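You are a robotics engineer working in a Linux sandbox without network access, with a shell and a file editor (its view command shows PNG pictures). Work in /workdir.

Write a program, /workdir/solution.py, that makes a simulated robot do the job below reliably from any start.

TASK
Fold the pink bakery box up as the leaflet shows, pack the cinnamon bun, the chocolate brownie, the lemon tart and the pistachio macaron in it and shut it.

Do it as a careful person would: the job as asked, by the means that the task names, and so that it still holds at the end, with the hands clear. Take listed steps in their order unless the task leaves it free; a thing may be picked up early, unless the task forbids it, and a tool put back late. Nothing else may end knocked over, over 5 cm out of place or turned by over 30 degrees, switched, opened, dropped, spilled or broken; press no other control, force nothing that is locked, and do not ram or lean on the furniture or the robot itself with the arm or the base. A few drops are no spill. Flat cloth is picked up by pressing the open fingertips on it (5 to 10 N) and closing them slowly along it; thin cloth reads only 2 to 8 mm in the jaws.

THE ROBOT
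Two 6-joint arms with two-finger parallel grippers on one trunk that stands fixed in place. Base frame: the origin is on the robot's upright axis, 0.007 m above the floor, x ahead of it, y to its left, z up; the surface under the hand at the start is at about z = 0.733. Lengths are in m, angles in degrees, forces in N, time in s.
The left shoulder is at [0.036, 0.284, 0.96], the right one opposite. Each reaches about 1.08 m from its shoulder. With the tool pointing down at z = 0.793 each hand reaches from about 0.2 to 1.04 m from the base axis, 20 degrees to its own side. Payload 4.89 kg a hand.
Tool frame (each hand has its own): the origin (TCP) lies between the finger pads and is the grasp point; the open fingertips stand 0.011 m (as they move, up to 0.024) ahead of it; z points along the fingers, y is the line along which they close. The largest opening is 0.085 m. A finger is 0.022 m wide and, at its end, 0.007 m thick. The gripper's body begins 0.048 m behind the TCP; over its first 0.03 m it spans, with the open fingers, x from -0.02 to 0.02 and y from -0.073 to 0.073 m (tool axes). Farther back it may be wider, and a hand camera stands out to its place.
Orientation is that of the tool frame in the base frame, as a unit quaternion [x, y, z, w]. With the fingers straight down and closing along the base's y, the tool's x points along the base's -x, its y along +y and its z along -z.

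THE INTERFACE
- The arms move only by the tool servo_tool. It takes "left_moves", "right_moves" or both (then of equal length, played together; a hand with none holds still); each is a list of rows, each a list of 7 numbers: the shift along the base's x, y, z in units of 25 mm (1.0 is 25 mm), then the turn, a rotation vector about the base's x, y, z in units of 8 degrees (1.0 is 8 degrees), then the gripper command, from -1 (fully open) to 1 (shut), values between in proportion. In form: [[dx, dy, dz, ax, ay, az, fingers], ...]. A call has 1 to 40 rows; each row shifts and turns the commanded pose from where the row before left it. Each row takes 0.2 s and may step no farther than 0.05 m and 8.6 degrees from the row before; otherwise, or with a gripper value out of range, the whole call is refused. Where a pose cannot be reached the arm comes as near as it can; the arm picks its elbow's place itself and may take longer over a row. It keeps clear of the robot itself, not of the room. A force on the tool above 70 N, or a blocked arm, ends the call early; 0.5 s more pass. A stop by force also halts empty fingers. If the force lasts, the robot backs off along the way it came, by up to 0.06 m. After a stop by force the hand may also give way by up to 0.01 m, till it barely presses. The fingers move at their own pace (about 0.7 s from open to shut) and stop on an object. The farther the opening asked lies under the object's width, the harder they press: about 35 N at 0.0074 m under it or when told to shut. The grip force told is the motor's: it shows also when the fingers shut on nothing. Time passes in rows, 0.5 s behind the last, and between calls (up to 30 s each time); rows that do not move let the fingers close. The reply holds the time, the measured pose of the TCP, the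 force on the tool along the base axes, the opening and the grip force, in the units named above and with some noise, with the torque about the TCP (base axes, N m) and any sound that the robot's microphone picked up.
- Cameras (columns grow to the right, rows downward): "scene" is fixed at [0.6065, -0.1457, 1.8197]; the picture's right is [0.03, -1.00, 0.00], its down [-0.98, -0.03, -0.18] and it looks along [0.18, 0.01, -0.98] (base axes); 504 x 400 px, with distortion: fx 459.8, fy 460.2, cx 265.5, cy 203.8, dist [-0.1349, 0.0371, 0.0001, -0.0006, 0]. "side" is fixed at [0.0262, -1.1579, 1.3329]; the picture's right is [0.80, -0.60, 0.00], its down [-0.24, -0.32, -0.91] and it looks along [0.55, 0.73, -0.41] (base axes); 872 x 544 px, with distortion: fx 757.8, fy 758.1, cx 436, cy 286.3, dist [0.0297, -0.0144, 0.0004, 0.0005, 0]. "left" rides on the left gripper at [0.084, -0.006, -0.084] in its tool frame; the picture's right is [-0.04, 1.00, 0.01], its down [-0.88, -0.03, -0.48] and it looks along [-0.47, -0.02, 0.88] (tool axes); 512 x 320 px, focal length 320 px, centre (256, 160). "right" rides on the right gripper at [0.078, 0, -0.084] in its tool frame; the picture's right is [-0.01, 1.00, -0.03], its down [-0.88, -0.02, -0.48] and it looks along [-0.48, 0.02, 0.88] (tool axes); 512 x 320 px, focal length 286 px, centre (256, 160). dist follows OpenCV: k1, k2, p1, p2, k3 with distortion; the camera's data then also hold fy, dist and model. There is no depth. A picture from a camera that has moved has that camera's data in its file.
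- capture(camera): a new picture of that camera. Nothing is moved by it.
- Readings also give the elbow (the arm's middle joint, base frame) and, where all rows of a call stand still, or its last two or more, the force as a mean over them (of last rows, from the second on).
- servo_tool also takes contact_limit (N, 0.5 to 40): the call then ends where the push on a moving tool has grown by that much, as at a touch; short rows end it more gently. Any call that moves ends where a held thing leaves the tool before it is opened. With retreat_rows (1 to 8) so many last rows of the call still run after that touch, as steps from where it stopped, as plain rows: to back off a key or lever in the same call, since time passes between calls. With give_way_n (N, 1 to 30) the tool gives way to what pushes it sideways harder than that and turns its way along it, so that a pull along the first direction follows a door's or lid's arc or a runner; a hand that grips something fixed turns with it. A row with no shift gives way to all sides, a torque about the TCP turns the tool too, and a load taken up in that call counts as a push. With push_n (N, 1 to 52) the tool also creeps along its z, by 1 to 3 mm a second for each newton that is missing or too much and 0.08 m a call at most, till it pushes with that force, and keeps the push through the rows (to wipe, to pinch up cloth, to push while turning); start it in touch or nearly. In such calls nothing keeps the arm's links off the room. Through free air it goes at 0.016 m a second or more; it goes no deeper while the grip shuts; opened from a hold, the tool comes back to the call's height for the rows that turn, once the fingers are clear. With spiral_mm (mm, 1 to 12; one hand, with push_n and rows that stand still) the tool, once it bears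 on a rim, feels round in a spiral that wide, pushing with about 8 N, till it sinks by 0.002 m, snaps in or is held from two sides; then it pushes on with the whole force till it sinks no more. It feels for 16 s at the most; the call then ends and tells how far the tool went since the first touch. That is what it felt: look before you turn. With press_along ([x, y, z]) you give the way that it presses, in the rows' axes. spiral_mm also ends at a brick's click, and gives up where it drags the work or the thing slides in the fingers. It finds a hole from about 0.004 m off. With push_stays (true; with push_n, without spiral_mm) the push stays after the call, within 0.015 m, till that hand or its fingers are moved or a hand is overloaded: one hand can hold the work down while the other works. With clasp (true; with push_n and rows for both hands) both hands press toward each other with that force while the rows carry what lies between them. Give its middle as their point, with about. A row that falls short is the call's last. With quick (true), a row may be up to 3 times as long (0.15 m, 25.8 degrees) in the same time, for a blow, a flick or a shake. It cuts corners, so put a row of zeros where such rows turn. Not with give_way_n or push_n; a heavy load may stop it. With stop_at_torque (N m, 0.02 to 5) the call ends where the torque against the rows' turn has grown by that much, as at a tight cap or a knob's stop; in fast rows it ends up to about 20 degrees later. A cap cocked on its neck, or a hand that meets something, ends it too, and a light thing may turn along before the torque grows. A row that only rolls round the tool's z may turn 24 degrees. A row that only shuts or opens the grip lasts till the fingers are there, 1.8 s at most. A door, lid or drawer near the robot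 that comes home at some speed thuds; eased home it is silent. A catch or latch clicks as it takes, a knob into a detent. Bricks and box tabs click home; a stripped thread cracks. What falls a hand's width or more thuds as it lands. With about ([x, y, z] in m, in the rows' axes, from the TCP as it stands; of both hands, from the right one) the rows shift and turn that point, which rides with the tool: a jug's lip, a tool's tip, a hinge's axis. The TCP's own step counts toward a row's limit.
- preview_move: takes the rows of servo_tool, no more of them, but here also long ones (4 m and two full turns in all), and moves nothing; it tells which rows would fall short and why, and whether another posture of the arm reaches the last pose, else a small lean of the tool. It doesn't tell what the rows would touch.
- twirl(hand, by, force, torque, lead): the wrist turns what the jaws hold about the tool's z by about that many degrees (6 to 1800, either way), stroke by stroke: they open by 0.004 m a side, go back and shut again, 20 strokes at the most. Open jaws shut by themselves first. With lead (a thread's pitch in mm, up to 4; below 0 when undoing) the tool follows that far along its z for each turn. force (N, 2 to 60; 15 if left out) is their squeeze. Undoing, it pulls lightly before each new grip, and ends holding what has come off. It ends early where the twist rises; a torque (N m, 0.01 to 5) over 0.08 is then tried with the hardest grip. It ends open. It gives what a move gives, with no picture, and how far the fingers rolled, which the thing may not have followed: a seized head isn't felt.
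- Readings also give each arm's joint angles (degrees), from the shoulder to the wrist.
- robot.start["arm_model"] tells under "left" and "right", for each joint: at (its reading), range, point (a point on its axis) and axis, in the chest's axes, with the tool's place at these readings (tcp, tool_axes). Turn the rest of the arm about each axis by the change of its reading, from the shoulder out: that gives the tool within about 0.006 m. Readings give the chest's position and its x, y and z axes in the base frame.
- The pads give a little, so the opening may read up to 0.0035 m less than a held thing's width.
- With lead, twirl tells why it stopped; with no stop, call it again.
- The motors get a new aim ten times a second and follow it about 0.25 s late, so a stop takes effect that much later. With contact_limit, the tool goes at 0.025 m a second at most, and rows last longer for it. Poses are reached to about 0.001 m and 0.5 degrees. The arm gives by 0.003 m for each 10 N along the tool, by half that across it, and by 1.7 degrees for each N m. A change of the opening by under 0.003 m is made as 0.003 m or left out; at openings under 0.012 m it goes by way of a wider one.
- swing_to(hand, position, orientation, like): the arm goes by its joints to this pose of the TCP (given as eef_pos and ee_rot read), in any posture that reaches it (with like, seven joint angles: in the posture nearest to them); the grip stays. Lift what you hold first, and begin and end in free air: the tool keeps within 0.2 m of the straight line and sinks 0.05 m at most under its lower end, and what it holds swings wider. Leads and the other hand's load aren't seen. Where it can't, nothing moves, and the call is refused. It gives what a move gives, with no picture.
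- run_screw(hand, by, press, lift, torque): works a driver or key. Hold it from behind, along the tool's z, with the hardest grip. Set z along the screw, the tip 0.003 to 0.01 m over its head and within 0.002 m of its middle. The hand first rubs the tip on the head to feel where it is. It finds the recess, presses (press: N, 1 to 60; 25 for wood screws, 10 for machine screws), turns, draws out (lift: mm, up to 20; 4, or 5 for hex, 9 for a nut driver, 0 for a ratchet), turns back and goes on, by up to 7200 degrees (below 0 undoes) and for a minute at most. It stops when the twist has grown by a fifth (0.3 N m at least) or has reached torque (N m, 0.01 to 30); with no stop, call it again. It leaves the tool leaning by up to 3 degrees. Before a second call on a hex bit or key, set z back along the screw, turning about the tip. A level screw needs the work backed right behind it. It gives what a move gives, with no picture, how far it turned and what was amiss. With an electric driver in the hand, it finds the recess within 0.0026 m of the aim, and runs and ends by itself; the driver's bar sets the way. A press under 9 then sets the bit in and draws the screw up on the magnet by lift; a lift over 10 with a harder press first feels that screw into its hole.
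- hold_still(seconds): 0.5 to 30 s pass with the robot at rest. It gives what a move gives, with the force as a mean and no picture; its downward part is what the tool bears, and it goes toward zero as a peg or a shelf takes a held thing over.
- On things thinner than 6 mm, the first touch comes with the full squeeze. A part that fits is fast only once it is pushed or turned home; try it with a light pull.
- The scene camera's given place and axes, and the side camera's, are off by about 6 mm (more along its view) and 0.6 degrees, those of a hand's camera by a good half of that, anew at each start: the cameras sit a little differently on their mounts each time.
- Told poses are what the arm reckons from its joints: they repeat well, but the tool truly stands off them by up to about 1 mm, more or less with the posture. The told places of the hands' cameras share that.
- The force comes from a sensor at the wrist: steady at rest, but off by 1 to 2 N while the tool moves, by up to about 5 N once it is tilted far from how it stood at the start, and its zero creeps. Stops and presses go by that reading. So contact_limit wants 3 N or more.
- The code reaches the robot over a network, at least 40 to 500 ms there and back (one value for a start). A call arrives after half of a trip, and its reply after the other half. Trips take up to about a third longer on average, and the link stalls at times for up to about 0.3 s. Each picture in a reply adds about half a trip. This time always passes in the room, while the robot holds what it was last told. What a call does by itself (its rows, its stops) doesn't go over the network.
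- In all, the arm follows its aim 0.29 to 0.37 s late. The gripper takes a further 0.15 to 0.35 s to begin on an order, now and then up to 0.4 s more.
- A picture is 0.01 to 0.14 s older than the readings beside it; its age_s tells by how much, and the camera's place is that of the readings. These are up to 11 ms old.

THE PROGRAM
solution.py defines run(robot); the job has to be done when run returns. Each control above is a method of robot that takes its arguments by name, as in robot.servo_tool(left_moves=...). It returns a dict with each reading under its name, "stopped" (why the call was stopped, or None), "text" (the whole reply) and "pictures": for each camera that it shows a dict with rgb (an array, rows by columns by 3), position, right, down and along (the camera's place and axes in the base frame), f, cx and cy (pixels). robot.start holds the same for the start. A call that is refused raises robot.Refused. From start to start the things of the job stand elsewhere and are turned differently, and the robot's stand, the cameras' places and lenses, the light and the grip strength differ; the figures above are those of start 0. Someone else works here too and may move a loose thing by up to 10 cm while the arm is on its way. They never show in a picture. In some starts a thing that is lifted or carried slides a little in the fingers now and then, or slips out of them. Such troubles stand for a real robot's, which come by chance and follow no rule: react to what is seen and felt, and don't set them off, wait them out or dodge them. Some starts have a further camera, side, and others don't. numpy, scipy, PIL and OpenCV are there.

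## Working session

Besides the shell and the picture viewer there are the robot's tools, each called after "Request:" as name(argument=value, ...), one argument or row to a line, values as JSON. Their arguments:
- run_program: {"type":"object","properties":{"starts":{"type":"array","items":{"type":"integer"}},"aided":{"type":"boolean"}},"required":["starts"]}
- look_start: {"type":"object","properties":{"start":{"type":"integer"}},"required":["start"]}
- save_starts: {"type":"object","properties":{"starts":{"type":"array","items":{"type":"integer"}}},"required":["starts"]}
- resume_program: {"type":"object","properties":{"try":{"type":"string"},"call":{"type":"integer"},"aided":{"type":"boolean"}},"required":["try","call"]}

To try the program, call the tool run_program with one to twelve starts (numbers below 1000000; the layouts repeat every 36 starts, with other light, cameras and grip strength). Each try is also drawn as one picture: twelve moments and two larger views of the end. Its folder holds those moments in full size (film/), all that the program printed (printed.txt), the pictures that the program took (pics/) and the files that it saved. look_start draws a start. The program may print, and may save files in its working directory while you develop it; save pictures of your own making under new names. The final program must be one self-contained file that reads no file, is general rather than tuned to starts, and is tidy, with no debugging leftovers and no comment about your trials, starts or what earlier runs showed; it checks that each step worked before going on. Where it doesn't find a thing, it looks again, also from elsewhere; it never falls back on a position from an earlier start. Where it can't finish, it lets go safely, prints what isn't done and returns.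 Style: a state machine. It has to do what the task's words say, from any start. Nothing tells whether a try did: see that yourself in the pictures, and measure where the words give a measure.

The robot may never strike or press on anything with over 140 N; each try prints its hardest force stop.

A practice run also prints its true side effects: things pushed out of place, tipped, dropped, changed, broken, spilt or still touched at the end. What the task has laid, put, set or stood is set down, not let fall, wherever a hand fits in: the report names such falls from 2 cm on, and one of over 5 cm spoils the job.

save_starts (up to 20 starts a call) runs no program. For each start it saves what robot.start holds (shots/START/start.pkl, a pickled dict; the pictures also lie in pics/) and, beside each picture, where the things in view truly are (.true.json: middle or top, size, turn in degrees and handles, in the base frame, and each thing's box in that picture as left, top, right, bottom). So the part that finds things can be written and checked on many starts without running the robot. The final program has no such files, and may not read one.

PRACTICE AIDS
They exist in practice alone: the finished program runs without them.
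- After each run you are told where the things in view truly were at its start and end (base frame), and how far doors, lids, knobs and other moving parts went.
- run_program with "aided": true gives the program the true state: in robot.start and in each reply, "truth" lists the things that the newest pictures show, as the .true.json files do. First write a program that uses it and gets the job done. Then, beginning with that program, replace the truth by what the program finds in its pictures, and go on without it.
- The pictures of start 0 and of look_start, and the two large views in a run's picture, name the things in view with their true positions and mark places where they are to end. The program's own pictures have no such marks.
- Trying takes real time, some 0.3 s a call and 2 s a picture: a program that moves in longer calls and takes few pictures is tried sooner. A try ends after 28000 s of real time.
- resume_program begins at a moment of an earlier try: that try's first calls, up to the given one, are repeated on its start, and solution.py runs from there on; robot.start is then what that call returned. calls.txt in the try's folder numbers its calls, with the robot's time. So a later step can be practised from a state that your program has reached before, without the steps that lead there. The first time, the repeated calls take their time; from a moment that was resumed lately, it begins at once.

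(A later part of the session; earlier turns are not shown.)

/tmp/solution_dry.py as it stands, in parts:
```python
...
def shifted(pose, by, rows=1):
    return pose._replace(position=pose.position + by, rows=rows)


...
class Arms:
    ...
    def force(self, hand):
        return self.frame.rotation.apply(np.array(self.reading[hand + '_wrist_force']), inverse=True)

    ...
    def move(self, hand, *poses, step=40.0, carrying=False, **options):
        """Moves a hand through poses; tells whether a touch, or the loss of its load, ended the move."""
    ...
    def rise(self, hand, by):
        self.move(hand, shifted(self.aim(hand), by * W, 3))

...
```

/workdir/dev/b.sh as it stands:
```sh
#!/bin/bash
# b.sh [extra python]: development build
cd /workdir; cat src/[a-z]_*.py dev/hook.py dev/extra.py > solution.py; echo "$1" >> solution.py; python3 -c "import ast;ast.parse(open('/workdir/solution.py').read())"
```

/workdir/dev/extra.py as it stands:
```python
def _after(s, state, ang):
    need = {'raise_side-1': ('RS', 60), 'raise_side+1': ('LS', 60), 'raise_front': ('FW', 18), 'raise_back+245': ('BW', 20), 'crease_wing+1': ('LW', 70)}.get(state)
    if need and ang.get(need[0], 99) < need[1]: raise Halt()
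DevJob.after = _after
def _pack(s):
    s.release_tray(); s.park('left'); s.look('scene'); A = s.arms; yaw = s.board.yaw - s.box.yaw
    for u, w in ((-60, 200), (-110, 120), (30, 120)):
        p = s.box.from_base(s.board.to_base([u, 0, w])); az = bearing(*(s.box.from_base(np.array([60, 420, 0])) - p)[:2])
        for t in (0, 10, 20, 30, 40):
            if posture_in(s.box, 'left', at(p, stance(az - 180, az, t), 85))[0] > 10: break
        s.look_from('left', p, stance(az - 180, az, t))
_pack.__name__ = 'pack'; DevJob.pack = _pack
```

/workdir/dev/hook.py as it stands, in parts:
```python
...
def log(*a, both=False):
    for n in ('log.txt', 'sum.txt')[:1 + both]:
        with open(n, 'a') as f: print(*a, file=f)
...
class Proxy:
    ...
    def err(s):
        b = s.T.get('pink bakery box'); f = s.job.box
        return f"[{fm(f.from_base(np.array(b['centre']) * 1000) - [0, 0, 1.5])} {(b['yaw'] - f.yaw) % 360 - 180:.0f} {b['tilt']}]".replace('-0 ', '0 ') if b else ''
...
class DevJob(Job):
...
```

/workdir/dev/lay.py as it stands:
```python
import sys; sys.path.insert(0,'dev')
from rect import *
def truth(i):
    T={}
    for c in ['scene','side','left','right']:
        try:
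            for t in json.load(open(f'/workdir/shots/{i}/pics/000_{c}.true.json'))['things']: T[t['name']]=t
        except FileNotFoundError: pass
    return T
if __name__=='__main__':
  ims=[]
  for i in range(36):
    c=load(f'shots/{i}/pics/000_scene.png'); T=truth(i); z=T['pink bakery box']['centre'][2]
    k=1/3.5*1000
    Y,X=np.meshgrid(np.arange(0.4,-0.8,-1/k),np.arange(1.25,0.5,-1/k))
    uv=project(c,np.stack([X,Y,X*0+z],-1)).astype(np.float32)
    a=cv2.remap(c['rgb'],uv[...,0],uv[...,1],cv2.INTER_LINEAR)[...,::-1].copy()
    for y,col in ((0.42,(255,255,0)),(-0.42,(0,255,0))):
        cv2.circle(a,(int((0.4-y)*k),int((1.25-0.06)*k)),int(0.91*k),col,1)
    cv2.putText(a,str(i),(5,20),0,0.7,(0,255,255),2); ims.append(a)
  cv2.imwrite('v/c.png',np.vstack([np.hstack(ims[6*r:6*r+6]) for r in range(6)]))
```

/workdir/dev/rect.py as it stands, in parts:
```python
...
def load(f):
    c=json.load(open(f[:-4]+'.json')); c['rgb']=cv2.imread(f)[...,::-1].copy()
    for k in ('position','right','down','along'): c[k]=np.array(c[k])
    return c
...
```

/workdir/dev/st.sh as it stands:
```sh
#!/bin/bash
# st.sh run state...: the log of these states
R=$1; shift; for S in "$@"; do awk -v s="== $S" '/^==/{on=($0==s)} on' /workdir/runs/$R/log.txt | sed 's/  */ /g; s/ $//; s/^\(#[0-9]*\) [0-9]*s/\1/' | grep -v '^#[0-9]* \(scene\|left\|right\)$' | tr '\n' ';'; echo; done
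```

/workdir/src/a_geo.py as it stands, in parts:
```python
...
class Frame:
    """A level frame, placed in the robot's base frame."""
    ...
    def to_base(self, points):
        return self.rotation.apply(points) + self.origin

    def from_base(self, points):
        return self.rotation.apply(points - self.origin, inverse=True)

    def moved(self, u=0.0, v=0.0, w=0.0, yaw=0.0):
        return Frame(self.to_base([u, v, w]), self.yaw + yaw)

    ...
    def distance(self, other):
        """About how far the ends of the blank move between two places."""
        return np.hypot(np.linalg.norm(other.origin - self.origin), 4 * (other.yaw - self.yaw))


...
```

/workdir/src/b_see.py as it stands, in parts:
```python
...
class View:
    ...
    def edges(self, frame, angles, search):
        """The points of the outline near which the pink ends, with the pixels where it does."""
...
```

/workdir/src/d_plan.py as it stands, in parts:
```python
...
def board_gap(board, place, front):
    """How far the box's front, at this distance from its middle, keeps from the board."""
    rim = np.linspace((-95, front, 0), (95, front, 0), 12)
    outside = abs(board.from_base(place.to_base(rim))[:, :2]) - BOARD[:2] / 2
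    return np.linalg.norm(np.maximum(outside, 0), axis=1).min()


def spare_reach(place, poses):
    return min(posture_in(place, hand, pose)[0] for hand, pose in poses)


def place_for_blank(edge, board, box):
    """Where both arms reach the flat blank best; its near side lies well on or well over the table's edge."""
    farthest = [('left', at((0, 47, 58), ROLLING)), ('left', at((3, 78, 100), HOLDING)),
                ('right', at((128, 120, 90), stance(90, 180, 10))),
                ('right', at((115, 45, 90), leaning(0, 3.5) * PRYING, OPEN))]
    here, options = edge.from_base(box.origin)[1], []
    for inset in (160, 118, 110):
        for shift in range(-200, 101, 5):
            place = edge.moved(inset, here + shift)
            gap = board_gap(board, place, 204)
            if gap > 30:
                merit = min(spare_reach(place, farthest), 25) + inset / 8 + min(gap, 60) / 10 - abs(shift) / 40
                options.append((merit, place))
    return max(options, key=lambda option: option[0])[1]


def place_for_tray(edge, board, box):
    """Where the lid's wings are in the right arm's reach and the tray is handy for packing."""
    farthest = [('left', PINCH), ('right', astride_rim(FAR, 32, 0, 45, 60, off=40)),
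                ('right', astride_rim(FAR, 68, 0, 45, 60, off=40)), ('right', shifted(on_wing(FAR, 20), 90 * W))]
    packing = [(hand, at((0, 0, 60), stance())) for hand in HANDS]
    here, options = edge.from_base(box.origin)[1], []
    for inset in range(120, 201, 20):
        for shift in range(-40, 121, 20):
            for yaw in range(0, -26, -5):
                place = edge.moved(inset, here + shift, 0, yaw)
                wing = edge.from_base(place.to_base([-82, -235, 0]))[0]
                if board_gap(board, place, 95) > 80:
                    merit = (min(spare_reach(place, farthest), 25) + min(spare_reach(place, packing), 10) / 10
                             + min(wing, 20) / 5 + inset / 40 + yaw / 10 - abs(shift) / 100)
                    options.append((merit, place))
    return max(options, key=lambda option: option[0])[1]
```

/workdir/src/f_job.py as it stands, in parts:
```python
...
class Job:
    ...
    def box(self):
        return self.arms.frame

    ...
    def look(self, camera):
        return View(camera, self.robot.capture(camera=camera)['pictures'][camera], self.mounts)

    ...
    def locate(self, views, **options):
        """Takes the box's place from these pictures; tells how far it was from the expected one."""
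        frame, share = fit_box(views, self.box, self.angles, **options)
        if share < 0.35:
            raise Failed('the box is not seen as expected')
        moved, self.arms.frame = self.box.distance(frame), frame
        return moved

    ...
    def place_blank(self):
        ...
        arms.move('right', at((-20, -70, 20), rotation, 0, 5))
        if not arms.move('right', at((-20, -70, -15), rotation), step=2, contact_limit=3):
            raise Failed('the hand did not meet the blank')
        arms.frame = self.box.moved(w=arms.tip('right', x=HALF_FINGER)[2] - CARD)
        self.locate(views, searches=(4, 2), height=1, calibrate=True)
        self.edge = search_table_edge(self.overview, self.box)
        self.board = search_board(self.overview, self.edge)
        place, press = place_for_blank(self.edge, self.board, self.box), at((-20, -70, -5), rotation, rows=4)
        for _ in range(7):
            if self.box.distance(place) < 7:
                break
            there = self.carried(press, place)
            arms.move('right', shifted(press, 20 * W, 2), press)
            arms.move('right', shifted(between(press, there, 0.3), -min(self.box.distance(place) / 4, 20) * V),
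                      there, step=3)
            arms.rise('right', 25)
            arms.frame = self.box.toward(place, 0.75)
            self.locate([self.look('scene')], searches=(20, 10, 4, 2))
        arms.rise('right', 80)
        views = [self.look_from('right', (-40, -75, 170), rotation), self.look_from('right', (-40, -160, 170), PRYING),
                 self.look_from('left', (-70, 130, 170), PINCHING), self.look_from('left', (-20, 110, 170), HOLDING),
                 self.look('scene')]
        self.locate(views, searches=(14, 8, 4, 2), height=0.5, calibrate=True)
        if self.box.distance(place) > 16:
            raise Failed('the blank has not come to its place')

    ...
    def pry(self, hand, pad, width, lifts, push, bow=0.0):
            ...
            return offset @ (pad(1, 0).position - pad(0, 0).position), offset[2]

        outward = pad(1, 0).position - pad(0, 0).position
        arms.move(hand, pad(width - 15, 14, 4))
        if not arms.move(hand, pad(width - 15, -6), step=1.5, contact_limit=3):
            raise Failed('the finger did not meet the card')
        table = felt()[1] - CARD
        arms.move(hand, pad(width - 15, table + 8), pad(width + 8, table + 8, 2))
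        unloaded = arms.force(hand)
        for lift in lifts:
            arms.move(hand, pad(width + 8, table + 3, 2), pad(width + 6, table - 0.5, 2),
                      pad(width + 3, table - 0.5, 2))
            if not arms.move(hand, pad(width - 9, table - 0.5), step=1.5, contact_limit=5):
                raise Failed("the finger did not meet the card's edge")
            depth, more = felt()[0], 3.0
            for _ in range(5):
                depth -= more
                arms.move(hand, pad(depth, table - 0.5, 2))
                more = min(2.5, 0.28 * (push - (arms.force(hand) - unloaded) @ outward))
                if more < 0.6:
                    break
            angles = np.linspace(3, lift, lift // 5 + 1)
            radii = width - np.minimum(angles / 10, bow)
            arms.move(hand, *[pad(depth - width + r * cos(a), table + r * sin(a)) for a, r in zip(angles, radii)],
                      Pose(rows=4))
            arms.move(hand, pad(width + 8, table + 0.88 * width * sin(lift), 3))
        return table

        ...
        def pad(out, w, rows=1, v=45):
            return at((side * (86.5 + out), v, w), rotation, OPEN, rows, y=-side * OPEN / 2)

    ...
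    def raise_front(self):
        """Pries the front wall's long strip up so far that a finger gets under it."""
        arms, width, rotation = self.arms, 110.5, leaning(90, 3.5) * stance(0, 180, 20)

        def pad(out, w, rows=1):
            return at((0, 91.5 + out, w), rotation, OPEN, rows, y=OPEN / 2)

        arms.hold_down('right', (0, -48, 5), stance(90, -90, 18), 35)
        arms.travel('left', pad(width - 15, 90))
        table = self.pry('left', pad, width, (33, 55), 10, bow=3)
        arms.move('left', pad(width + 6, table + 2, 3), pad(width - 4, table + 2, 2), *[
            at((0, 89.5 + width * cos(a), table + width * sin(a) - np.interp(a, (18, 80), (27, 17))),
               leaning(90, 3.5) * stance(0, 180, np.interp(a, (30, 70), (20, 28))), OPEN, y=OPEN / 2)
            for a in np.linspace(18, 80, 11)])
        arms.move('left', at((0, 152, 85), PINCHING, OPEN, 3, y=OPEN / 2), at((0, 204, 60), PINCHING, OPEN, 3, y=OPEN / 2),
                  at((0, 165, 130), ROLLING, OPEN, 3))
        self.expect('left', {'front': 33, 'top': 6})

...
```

```bash
cd /workdir; dev/st.sh 037_start24 raise_front; echo; dev/st.sh 037_start13 raise_front; echo; dev/st.sh 037_start13 raise_side-1; echo; dev/st.sh 037_start2 place_blank; cat dev/dry2.py
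```

```text
== raise_front;#117 L(0,145,92) F(-1,0,-1) g85/0;#118 L(0,144,16) F(-1,0,0) g85/0;#119 L(0,144,9) F(0,1,1) g85/0 STOP;#120 L(0,167,14) F(-1,0,-1) g85/0;#121 L(0,163,7) F(-1,2,3) g85/0;#122 L(0,156,7) F(0,2,2) g85/1 STOP;#123 L(0,155,7) F(-3,8,5) g85/0;#124 L(0,132,63) F(-1,0,-1) g85/0 IW-2 WT2;#125 L(0,168,57) F(-1,0,0) g85/0;#126 L(1,163,7) F(-2,3,4) g85/0;#127 L(1,155,7) F(0,1,2) g85/0 STOP;#128 L(1,155,7) F(-1,8,5) g85/0;#129 L(-1,103,91) F(-1,0,0) g85/0;#130 L(-1,168,84) F(-1,0,0) g85/0;#131 L(-1,67,96) F(0,3,1) g85/1 [-2,-5,0 -1 0] IW13 FW39 WT59;#132 L(-1,165,128) F(-1,1,-1) g85/0 IW3 FW15 WT28;raise_front#116 [-2,-5,0 -1 0] IW3 FW15 WT28;

== raise_front;#135 L(0,145,93) F(0,-1,0) g85/0;#136 L(0,145,16) F(0,0,0) g85/0;#137 L(0,145,10) F(-1,0,2) g85/0 STOP;#138 L(1,167,15) F(0,0,1) g85/0;#139 L(0,162,7) F(0,0,2) g85/0;#140 L(0,155,7) F(-1,1,2) g85/0 STOP;#141 L(0,155,7) F(-1,9,3) g85/0 [-3,-4,1 -2 0];#142 L(0,134,66) F(-2,5,3) g85/1 [-3,-5,1 -2 0] FW19 WT15 IW14;#143 L(0,167,61) F(0,0,0) g85/0 FW3 WT-2 IW-1;#144 L(0,163,7) F(0,2,4) g85/0;#145 L(0,155,7) F(0,1,3) g85/1 STOP [-3,-5,1 -1 0];#146 L(0,155,7) F(-2,10,5) g85/0;#147 L(0,104,94) F(-1,2,2) g85/0 FW46 WT13 IW11;#148 L(0,167,86) F(0,0,0) g85/0 FW18 WT2 IW0;#149 L(0,67,98) F(0,1,0) g85/0 FW71 WT9 IW6 LFE85;#150 L(0,165,129) F(0,0,1) g85/0 FW32 WT3 IW1 LFE84;raise_front#134 [-3,-5,1 -1 0] FW32 WT3;

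== raise_side-1;#50 L(3,78,101) F(1,0,0) g0/26 [1,-1,1 0 0];#51 L(3,77,14) F(1,0,0) g0/26;#52 L(3,77,7) F(-2,4,40) g0/33;#53 R(-82,-30,92) F(1,-2,0) g85/0;#54 R(-82,46,15) F(2,-2,0) g85/0;#55 R(-82,45,12) F(2,-3,1) g85/0 STOP;#56 R(-106,45,17) F(2,-3,0) g85/0;#57 R(-101,45,8) F(1,-3,0) g85/0;#58 R(-96,46,7) F(0,-2,0) g85/1 STOP;#59 R(-95,46,8) F(-7,0,0) g85/2;#60 R(-95,46,7) F(-12,-2,0) g85/2;#61 R(-91,45,27) F(-11,-3,0) g85/2 RS22;#62 R(-105,45,26) F(2,-2,0) g85/0 RS6;#63 R(-100,45,8) F(2,-3,0) g85/0;#64 R(-95,45,9) F(-1,-2,0) g85/1 STOP;#65 R(-95,45,8) F(-7,-3,0) g85/2;#66 R(-95,45,7) F(-11,-6,1) g85/2;#67 R(-78,45,43) F(-3,-4,-2) g85/1 [2,-2,1 0 0] RS48;#68 R(-105,45,39) F(2,-2,0) g85/0 RS21;#69 R(-45,-5,51) F(-2,-2,2) g85/2 RS88;#70 R(-14,-4,41) F(-1,-2,4) g85/2 RS132;#71;#72 R(-69,-5,92) F(2,-3,0) g85/0 RS79;raise_side-1#49 [2,-2,1 0 0] RS79;

== place_blank;#6 R(-60,-90,210) F(0,0,0) g85/0 [0,-3,-9 0 0];#8 R(-21,-70,150) F(0,-1,0) g85/0; locate 7.5 share 0.94 [-1,0,-2 0 0] s(1.0,-1.9,-6.3,0.1,-0.2,0.0) r(-2.3,-1.1,1.5,-0.3,-0.2,-0.1);#10 R(-20,-69,20) F(0,0,0) g0/28 [-1,0,-2 0 0];#11 R(-20,-70,2) F(0,0,1) g0/28 STOP; locate 0.3 share 0.94 [-1,-1,0 0 0] s(1.0,-2.0,-8.4,0.1,-0.2,0.0) r(-2.6,-0.3,-0.6,-0.3,-0.2,-0.1);#12 R(-20,-70,4) F(-4,1,17) g0/28 [-1,-1,0 0 0];#13 R(-61,-90,4) F(8,-2,15) g0/29 [-26,-13,0 0 0];#14 R(-65,-89,20) F(0,0,-1) g0/29 [-28,-12,0 0 0];#15 scene [-11,7,0 14 0]; locate 56.1 share 0.84 [0,0,0 0 0];#16 R(-19,-70,4) F(-5,1,18) g0/29 [0,0,0 0 0];#17 R(-34,-80,4) F(5,-6,15) g0/30 [-7,-5,0 0 0];#18 R(-37,-77,19) F(0,0,0) g0/29 [-9,-4,0 0 0];#19 scene [-13,6,0 14 0]; locate 56.0 share 0.83 [0,-1,0 0 0];#20 R(-19,-69,4) F(-5,1,18) g0/29 [0,-1,0 0 0];#21 R(-25,-78,3) F(2,-9,17) g0/28 [-2,-4,0 -1 0];#22 R(-28,-74,19) F(0,0,0) g0/28 [-2,-3,0 -1 0];#23 scene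 [-13,4,0 13 0]; locate 55.3 share 0.82 [0,-1,0 -1 0];#24 R(-19,-70,4) F(-5,1,18) g0/28 [0,-1,0 -1 0];#25 R(-22,-76,4) F(1,-9,17) g0/29 [0,-4,0 -1 0];#26 R(-25,-71,19) F(0,0,0) g0/28 [-1,-2,0 -1 0];#27 scene [-13,4,0 13 0]; locate 54.7 share 0.83 [0,-1,0 0 0];#28 R(-20,-70,3) F(-5,1,20) g0/29 [0,-1,0 0 0];#29 R(-21,-75,4) F(1,-9,17) g0/28 [0,-3,0 0 0];#30 R(-23,-71,19) F(0,0,-1) g0/28 [0,-1,0 0 0];#31 scene [-13,4,0 13 0]; locate 54.1 share 0.80 [0,0,0 0 0];#32 R(-19,-70,4) F(-5,1,20) g0/29 [0,0,0 0 0];#33 R(-21,-75,4) F(1,-9,17) g0/29 [0,-2,0 0 0];#34 R(-23,-71,18) F(0,0,0) g0/28 [-1,0,0 0 0];#35 scene [-14,5,0 13 0]; locate 53.5 share 0.82 [0,0,0 0 0];#36 R(-19,-70,4) F(-6,1,20) g0/29 [0,0,0 0 0];#37 R(-20,-76,4) F(1,-10,18) g0/29 [1,-3,0 0 0];#38 R(-22,-71,19) F(0,0,-1) g0/28 [0,0,0 0 0];#39 scene [-14,5,0 13 0]; locate 53.0 share 0.84 [1,-1,0 0 0];#40 R(-21,-72,99) F(0,-1,0) g0/29 [1,-1,0 0 0];#41 R(-39,-75,169) F(0,0,-1) g85/0;#43 R(-40,-160,168) F(0,-1,0) g85/0;#45 L(-71,130,170) F(0,1,0) g85/0;#47 L(-20,110,171) F(0,1,0) g85/0; locate 1.9 share 0.86 [0,-1,2 1 0] s(0.2,-1.2,-11.7,0.2,-0.2,-0.3) l(-3.7,0.9,-2.4,0.1,0.2,-0.1) r(-3.1,2.6,-0.9,-0.2,-0.2,-0.3); FAILED the blank has not come to its place;place_blank#5 [0,-1,2 1 0];
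"""dry run on a kinematic mock"""
import sys, pickle, os, glob, traceback, types
sys.path.insert(0, '/workdir/dev')
import kin
from kin import np, Rot, spheres, gap
from lay import truth
from multiprocessing import Pool
np.set_printoptions(precision=0, suppress=True, linewidth=200)
open('/tmp/solution_dry.py','w').write(''.join(open(f).read() for f in sorted(glob.glob('/workdir/src/[a-z]_*.py')))); sys.path.insert(0,'/tmp')
import solution_dry as S
E=pickle.load(open('/workdir/dev/edges.pkl','rb'))
CAKES=('cinnamon bun', 'chocolate brownie', 'lemon tart', 'pistachio macaron')
class Mock:
    class Refused(Exception): pass
    def __init__(s, i, verbose):
        s.start = pickle.load(open(f'/workdir/shots/{i}/start.pkl', 'rb')); s.T = truth(i); s.i = i
        s.st = {h: [np.array(s.start[h + '_eef_pos']) * 1000, Rot.from_quat(s.start[h + '_ee_rot']), 85.] for h in ('left', 'right')}
        s.cakes = np.array([[*(np.array(t['centre']) * 1000 + [dx, dy, 0]), 14] for n, t in s.T.items() if n in CAKES for dx in (-9, 9) for dy in (-9, 9)])
        s.t = 0; s.n = 0; s.verbose = verbose; s.worst = {}; s.state=''; s.notes=[]
        s.S = {h: spheres(h, *s.st[h]) for h in s.st}
    def reply(s, stopped=None):
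        r = dict(s.start); r.update(clock=round(s.t, 1), text='click', stopped=stopped)
        for h, (p, R, g) in s.st.items(): r.update({h + '_eef_pos': p / 1000, h + '_ee_rot': R.as_quat(), h + '_finger_gap': g / 1000, h+'_wrist_force':[0,0,s.push], h+'_finger_force':2.5})
        return r
    def servo_tool(s, **kw):
        H = [h for h in s.st if h + '_moves' in kw]; m = {}; s.n += 1; box=s.job.box; s.push=kw.get('push_n',0)
        def low(k, v, x=''):
            if k not in m or v < m[k][0]: m[k] = (round(float(v)), x)
        N = len(kw[H[0] + '_moves']); assert N <= 40
        if 'contact_limit' in kw: N=N//2
        for i in range(N):
            for h in H:
                row = np.array(kw[h + '_moves'][i]); st = s.st[h]; q0 = s.S[h][0]['q']
                assert np.linalg.norm(row[:3]) <= 2 and np.linalg.norm(row[3:6]) * 8 <= 8.6
                st[0] = st[0] + row[:3] * 25; st[1] = Rot.from_rotvec(row[3:6] * 8, degrees=True) * st[1]; st[2] = (1 - row[6]) * 42.5
                k, G, A = s.S[h] = spheres(h, *st); L = h[0].upper()
                low('reach' + L, k['slack']); low('j6' + L, 175 - abs(k['q'][5]) if abs(k['q'][5] - q0[5]) < 90 else -99); low('j5' + L, min(k['q'][4], 180 - k['q'][4]))
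                B = np.vstack([G[G[:, 3] > 7], A]); low('table' + L, (B[:, 2] - B[:, 3]).min() - E[s.i][0][0][2])
                if s.state[:4] not in ('pack','shut'): low('cake' + L, gap(np.vstack([G, A]), s.cakes)[0])
            d, x = gap(np.vstack(s.S['left'][1:]), np.vstack(s.S['right'][1:])); low('arms', d, box.from_base(x))
        s.t += N * .2 + 1
        who = s.state+':'+'/'.join(f'{f.lineno}' for f in traceback.extract_stack() if 'solution' in f.filename and f.name not in ('run','move','travel','enter','rise'))
        lim = dict(reach=8, j6=6, j5=25, table=15, cake=8, arms=15)
        if s.verbose: print(s.n, who, ' '.join(f'{k}{v[0]}{v[1]}' for k, v in m.items()))
        for k, v in m.items():
            key = (k, s.state)
            if v[0] < lim[k.rstrip('LR')] and (key not in s.worst or v[0] < s.worst[key][0]): s.worst[key] = (*v, who)
        return s.reply('touch' if 'contact_limit' in kw else None)
    def hold_still(s, seconds): s.t += seconds + .5; s.n += 1; return s.reply()
def one(i):
    r = Mock(i, '-v' in sys.argv); b,e,B=[S.Frame(*x) for x in E[i]]
    S.search_blank=lambda *a: b; S.search_table_edge=lambda *a: e; S.search_board=lambda *a: B
    class J(S.Job):
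        def look(s,c): return None
        def locate(s,*a,**k): return 0
        def expect(s,h,folds): s.angles.update(folds)
        def enter(s,step,*a):
            r.state=step.__name__+''.join(f'{x:+d}' for x in a); out=step(*a)
            if 'place' in r.state: r.notes.append(f'{e.from_base(s.box.origin)[:2]}{s.box.yaw-e.yaw:.0f}')
            return out
    exec(open('/workdir/dev/dryhook.py').read(),globals()|locals())
    r.job=J(r); r.job.run()
    return i,r.n,r.t,r.notes,r.worst
if __name__ == '__main__':
    R=Pool(os.cpu_count()).map(one,[int(a) for a in sys.argv[1:] if a[0]!='-'] or range(36)); agg={}
    print('calls',R[0][1],'time',round(R[0][2]))
    if '-n' in sys.argv: print('; '.join(f'{i}: '+' '.join(n) for i,_,_,n,_ in R))
    for i,_,_,_,w in R:
        for k,v in w.items(): agg.setdefault(k,[]).append((v[0],i,v[1],v[2]))
    for k,L in agg.items():
        L.sort(key=lambda x:x[:2]); print(k[0],L[0][3],L[0][2],f'n={len(L)}',' '.join(f'{i}:{v}' for v,i,_,_ in L[:8]))
```

View /workdir/start0/pics/000_side.png

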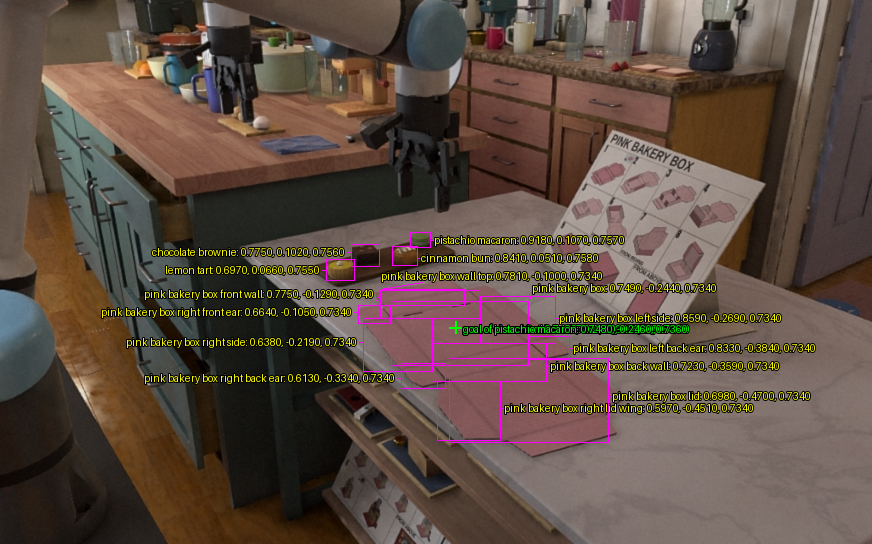

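```bash
cd /workdir; python3 -c "
import pickle,numpy as np
np.set_printoptions(precision=0,suppress=True)
E=pickle.load(open('dev/edges.pkl','rb'))
for i in range(36):
    b,e,B=E[i]; print(i,b[0][:2],round(b[1]),'edge',round(e[1]),'board',B[0][:2],round(B[1]),end=' | ')
"; cat dev/kin.py dev/lay.py
```

```text
0 [ 749. -244.] -13 edge -4 board [818.  87.] -2 | 1 [ 771. -294.] -2 edge -2 board [810.  28.] -6 | 2 [ 803. -132.] 23 edge 4 board [832. 179.] 12 | 3 [ 796. -278.] 3 edge 0 board [837.  51.] 22 | 4 [ 781. -158.] 2 edge -2 board [849. 169.] -2 | 5 [ 773. -283.] -10 edge -4 board [836.  70.] 2 | 6 [753. -85.] 1 edge 2 board [768. 218.] -2 | 7 [ 768. -240.] -2 edge -5 board [820. 104.] 15 | 8 [ 777. -174.] -4 edge -3 board [805. 130.] 5 | 9 [ 853. -330.] 1 edge -2 board [896.   3.] -8 | 10 [ 766. -240.] 8 edge -6 board [899.  50.] -12 | 11 [ 793. -158.] 6 edge 6 board [800. 143.] -6 | 12 [ 810. -258.] -5 edge 4 board [806.  72.] 24 | 13 [800.  -3.] 16 edge 13 board [792. 296.] 19 | 14 [ 773. -161.] -21 edge -10 board [878. 139.] -14 | 15 [ 759. -264.] -7 edge -3 board [809.  42.] -19 | 16 [ 797. -192.] 0 edge -3 board [852.  96.] 1 | 17 [ 758. -191.] -7 edge 0 board [746. 141.] -8 | 18 [833. -83.] 16 edge 10 board [839. 243.] 12 | 19 [ 804. -229.] -1 edge 6 board [835.  75.] 14 | 20 [ 791. -335.] 4 edge -5 board [881. -31.] 5 | 21 [ 806. -193.] -18 edge 2 board [817. 122.] 18 | 22 [ 732. -444.] -17 edge -14 board [ 836. -134.] -34 | 23 [ 826. -356.] -13 edge -6 board [923. -56.] -6 | 24 [ 782. -394.] -9 edge -10 board [ 817. -103.] 0 | 25 [ 840. -230.] 2 edge 8 board [822. 112.] 22 | 26 [ 797. -155.] 11 edge 10 board [781. 170.] 4 | 27 [ 760. -316.] -9 edge -3 board [794.  24.] -17 | 28 [792.  -9.] 9 edge 16 board [711. 325.] 30 | 29 [ 775. -118.] 7 edge 8 board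 [783. 200.] 10 | 30 [ 826. -162.] 10 edge -2 board [918. 132.] -4 | 31 [ 835. -160.] 6 edge 8 board [799. 167.] 2 | 32 [ 804. -297.] 2 edge -2 board [893.  53.] 6 | 33 [ 825. -148.] 8 edge 12 board [797. 194.] -2 | 34 [ 778. -298.] -5 edge -8 board [910. -29.] -12 | 35 [ 837. -173.] 0 edge 0 board [856. 114.] -2 | import numpy as np
from scipy.spatial.transform import Rotation as Rot
from scipy.spatial.distance import cdist
def tiplen(g): return 10.6 - 43.4 + np.sqrt(57.15**2 - (g / 2 - 5.3)**2)
def ik(hand, p, R):
    """base frame mm -> dict"""
    s = 1 if hand == 'right' else -1
    M = R.as_matrix(); zt = M[:, 2]; W = p - 242 * zt
    J = np.array([60, -420 * s, 960.]); d = W - J; rho = np.hypot(*d[:2])
    az = np.arctan2(d[1], d[0]) - s * np.arcsin(134 / rho)
    er = np.array([np.cos(az), np.sin(az), 0]); ey = np.array([-np.sin(az), np.cos(az), 0]); el = s * ey
    a5 = np.cross(zt, ey); sing = np.linalg.norm(a5); a5 /= sing
    P4 = W - 100 * a5; r, z = (P4 - J) @ er, (P4 - J)[2]; D = np.hypot(r, z); Dc = min(D, 816.9)
    e = np.arctan2(z, r) + np.arccos((425**2 + Dc**2 - 392**2) / (2 * 425 * Dc))
    E = J + 425 * (np.cos(e) * er + np.sin(e) * np.array([0, 0, 1]))
    q6 = s * np.degrees(np.arctan2(np.cross(-a5, M[:, 0]) @ zt, -a5 @ M[:, 0]))
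    q3 = 180 - np.degrees(np.arccos((425**2 + 392**2 - Dc**2) / (2 * 425 * 392)))
    q2 = 90 - np.degrees(e); q4 = q2 + q3 + np.degrees(np.arctan2(a5[2], a5 @ er))
    return dict(slack=817 - D, q=np.array([s * np.degrees(az), q2, q3, q4, np.degrees(np.arccos(zt @ el)), q6]), J=J, E=E, P4=P4, W=W, el=el, a5=a5, zt=zt)
def seg(a, b, r, n):
    return np.c_[np.linspace(a, b, n), np.full(n, r)]
def box(lo, hi, r):
    ax = [np.linspace(l + r, h - r, max(1, int(np.ceil((h - l - 2 * r) / r)) + 1)) if h - l > 2 * r else [(l + h) / 2] for l, h in zip(lo, hi)]
    P = np.stack(np.meshgrid(*ax), -1).reshape(-1, 3); return np.c_[P, np.full(len(P), r * 1.1)]
def gripper(g):
    t = tiplen(g); S = [seg([0, 0, -120], [0, 0, -150], 38, 3), box([-25, -38, -100], [25, 38, -50], 16), box([62, -22, -122], [106, 22, -78], 14), box([-57, -17, -132], [-30, 17, -83], 10), seg([30, 0, -135], [70, 0, -110], 10, 4)]
    for s in (-1, 1):
        for x in (-5, 5): S.append(seg([x, s * (g / 2 + 6), t - 6], [x, s * (g / 2 + 7), t - 40], 6.5, 6))
        k = [0, s * (g / 2 + 16), t - 52]; o = [0, s * (52 + g * .1), -72 - g * .2]
        S += [seg(k, o, 14, 5), seg(o, [0, s * 30, -85], 14, 3), seg([0, s * (g / 2 + 5), t - 50], [0, s * 12, -70], 13, 4)]
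    return np.vstack(S)
def spheres(hand, p, R, g):
    k = ik(hand, p, R); el = k['el']; G = gripper(g); G[:, :3] = R.apply(G[:, :3]) + p
    P4o = k['P4'] - 127 * el
    A = np.vstack([seg(k['J'] + 138 * el, k['E'] + 138 * el, 58, 12), seg(k['E'] + 150 * el, k['E'], 60, 4), seg(k['E'] + 7 * el, P4o, 45, 12), seg(P4o - 20 * el, k['P4'], 42, 5),
                   seg(k['P4'] - 20 * k['a5'], k['W'], 42, 5), seg(k['W'] - 20 * k['zt'], k['W'] + 90 * k['zt'], 41, 5)])
    return k, G, A
def gap(a, b):
    D = cdist(a[:, :3], b[:, :3]) - a[:, 3:4] - b[:, 3]; i, j = np.unravel_index(D.argmin(), D.shape)
    return D[i, j], (a[i, :3] + b[j, :3]) / 2
if __name__ == '__main__':
    import pickle
    np.set_printoptions(precision=1, suppress=True)
    for i in (0, 5, 22):
        s = pickle.load(open(f'/workdir/shots/{i}/start.pkl', 'rb'))
        for h in ('left', 'right'):
            k = ik(h, np.array(s[h + '_eef_pos']) * 1000, Rot.from_quat(s[h + '_ee_rot'])); print(k['q'], s[h + '_joint angles'], k['E'] + 7 * k['el'], s[h + '_elbow'])
import sys; sys.path.insert(0,'dev')
from rect import *
def truth(i):
    T={}
    for c in ['scene','side','left','right']:
        try:
            for t in json.load(open(f'/workdir/shots/{i}/pics/000_{c}.true.json'))['things']: T[t['name']]=t
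        except FileNotFoundError: pass
    return T
if __name__=='__main__':
  ims=[]
  for i in range(36):
    c=load(f'shots/{i}/pics/000_scene.png'); T=truth(i); z=T['pink bakery box']['centre'][2]
    k=1/3.5*1000
    Y,X=np.meshgrid(np.arange(0.4,-0.8,-1/k),np.arange(1.25,0.5,-1/k))
    uv=project(c,np.stack([X,Y,X*0+z],-1)).astype(np.float32)
    a=cv2.remap(c['rgb'],uv[...,0],uv[...,1],cv2.INTER_LINEAR)[...,::-1].copy()
    for y,col in ((0.42,(255,255,0)),(-0.42,(0,255,0))):
        cv2.circle(a,(int((0.4-y)*k),int((1.25-0.06)*k)),int(0.91*k),col,1)
    cv2.putText(a,str(i),(5,20),0,0.7,(0,255,255),2); ims.append(a)
  cv2.imwrite('v/c.png',np.vstack([np.hstack(ims[6*r:6*r+6]) for r in range(6)]))
```

```bash
cd /workdir; python3 - <<'E'
import re
s=open('src/d_plan.py').read()
a=s.index("    here, options = edge.from_base(box.origin)[1], []\n    for inset in (160")
b=s.index("def place_for_tray")
s=s[:a]+'''    here, options = edge.from_base(box.origin)[1], []
    for inset in range(110, 190, 4):
        for shift in range(-200, 101, 10):
            place = edge.moved(inset, here + shift, 0, box.yaw - edge.yaw)
            pried, *corners = edge.from_base(place.to_base([(-140, 45, 0), (-88, -92, 0), (-88, 92, 0)]))[:, 0]
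            gap = board_gap(board, place, 204)
            if gap > 30 and abs(pried) > 20 and min(corners) > 10:
                merit = min(spare_reach(place, farthest), 25) + inset / 8 + min(gap, 60) / 10 - abs(shift) / 40
                options.append((merit, place))
    return max(options, key=lambda option: option[0])[1]


'''+s[b:]
open('src/d_plan.py','w').write(s)
E
time python3 dev/dry2.py -n
```

```text
calls 236 time 654
0: [182.  -0.]-10 [180.  80.]0; 1: [188.  -0.]0 [140.  80.]0; 2: [129. -47.]18 [160.  13.]-15; 3: [186. -28.]2 [120.  32.]-5; 4: [183.  -8.]4 [140.  -8.]0; 5: [186.   0.]-6 [140. 100.]0; 6: [185. -56.]-2 [160. -56.]-5; 7: [189. -15.]3 [160.  45.]0; 8: [186. -28.]-1 [160.  12.]0; 9: [118.  19.]4 [120.  99.]-10; 10: [185. -28.]14 [140.  72.]0; 11: [182. -37.]0 [160.  22.]-15; 12: [186. -28.]-10 [140.  32.]-10; 13: [126. -38.]3 [180.   2.]-25; 14: [185. -28.]-11 [180.  32.]0; 15: [185. -37.]-4 [140.  63.]0; 16: [186. -38.]3 [140.  22.]0; 17: [188.   0.]-6 [200.  40.]-5; 18: [114. -47.]6 [160.  33.]-25; 19: [185. -47.]-7 [160.  13.]-15; 20: [125. -19.]9 [120.  41.]-5; 21: [163. -56.]-20 [120.  24.]-5; 22: [118.   9.]-3 [120.  89.]-5; 23: [114.   9.]-7 [120.  69.]-5; 24: [115. -19.]0 [120.  21.]0; 25: [160. -19.]-6 [120.  61.]-15; 26: [177.  -8.]2 [160.  12.]-15; 27: [184.   0.]-6 [120. 100.]0; 28: [114. -28.]-6 [160.  52.]-25; 29: [186. -28.]-1 [180.  12.]-15; 30: [128. -38.]12 [180.  42.]-20; 31: [123.  -0.]-2 [180.  60.]-25; 32: [171.  15.]4 [120.  95.]-5; 33: [119.  -0.]-4 [180.  80.]-25; 34: [172. -15.]2 [120.  45.]0; 35: [175. -56.]0 [120.  24.]-5
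real	0m33.057s
user	0m58.060s
sys	0m0.403s
```

```bash
cd /workdir; python3 - <<'E'
s=open('src/d_plan.py').read()
a=s.index("    here, options = edge.from_base(box.origin)[1], []\n    for inset in range(110")
b=s.index("def place_for_tray")
s=s[:a]+'''    (inset, here, _), options = edge.from_base(box.origin), []
    for closer in range(-60, 200, 5):
        for shift in range(-200, 101, 10):
            place = edge.moved(inset - closer, here + shift, 0, box.yaw - edge.yaw)
            pried, *corners = edge.from_base(place.to_base([(-140, 45, 0), (-88, -92, 0), (-88, 92, 0)]))[:, 0]
            gap = board_gap(board, place, 204)
            if gap > 30 and abs(pried) > 20 and min(corners) > 10:
                merit = (min(spare_reach(place, farthest), 25) + min(gap, 55) / 10
                         - abs(closer) / 8 - abs(shift) / 40)
                options.append((merit, place))
    return max(options, key=lambda option: option[0])[1]


'''+s[b:]
open('src/d_plan.py','w').write(s)
s=open('src/f_job.py').read()
a=s.index("        for _ in range(7):\n            if self.box.distance(place) < 7")
b=s.index("        arms.rise('right', 80)")
s=s[:a]+'''        for _ in range(5):
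            way = self.box.from_base(place.origin) * (1, 1, 0)
            if np.linalg.norm(way) < 7:
                break
            arms.move('right', shifted(press, 20 * W, 2), press)
            arms.move('right', shifted(press, way * (0.3, 0.6, 0)), shifted(press, 1.2 * way), step=3)
            arms.rise('right', 25)
            arms.frame = self.box.moved(*0.85 * way)
            self.locate([self.look('scene')], searches=(20, 10, 4, 2))
'''+s[b:]
s=s.replace("if self.box.distance(place) > 16:","if np.linalg.norm(self.box.origin - place.origin) > 14:")
s=s.replace("""        unloaded = arms.force(hand)
        for lift in lifts:""","""        for lift in lifts:""")
s=s.replace("""                      pad(width + 3, table - 0.5, 2))
""","""                      pad(width + 3, table - 0.5, 2))
            unloaded = arms.force(hand)
""")
s=s.replace("if more < 0.6:","if more < 0.4:").replace("(33, 55), 10, bow=3","(33, 55), 11, bow=3")
open('src/f_job.py','w').write(s)
s=open('dev/extra.py').read()
s=s.replace("'raise_back+245': ('BW', 20), ","")
s+='''
def _expect(s, hand, folds):
    s.angles.update(folds); s.look(hand); s.look('scene'); b = s.robot.T['pink bakery box']
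    log('   off', s.robot.err()); s.arms.frame = Frame([b['centre'][0] * 1000, b['centre'][1] * 1000, s.box.origin[2]], s.box.yaw + (b['yaw'] - s.box.yaw) % 360 - 180)
DevJob.expect = _expect
'''
open('dev/extra.py','w').write(s)
E
python3 -c "
import pickle
d=pickle.load(open('/workdir/runs/037_start13/st184.pkl','rb'));print(d['T']['pink bakery box']);print(d['T']['pink bakery box lid'])"; dev/b.sh
```

```text
{'name': 'pink bakery box', 'centre': [0.782, 0.012, 0.741], 'size': [0.173, 0.183, 0.003], 'yaw': 169.0, 'tilt': 0, 'foot_top_z': [0.739, 0.742]}
{'name': 'pink bakery box lid', 'centre': [0.737, -0.215, 0.741], 'moves': 'turns', 'axis': [-0.98, 0.19, 0.0], 'pivot': [0.754, -0.13, 0.741], 'now': 0.0, 'shut_open': [90.0, 0.0]}
```

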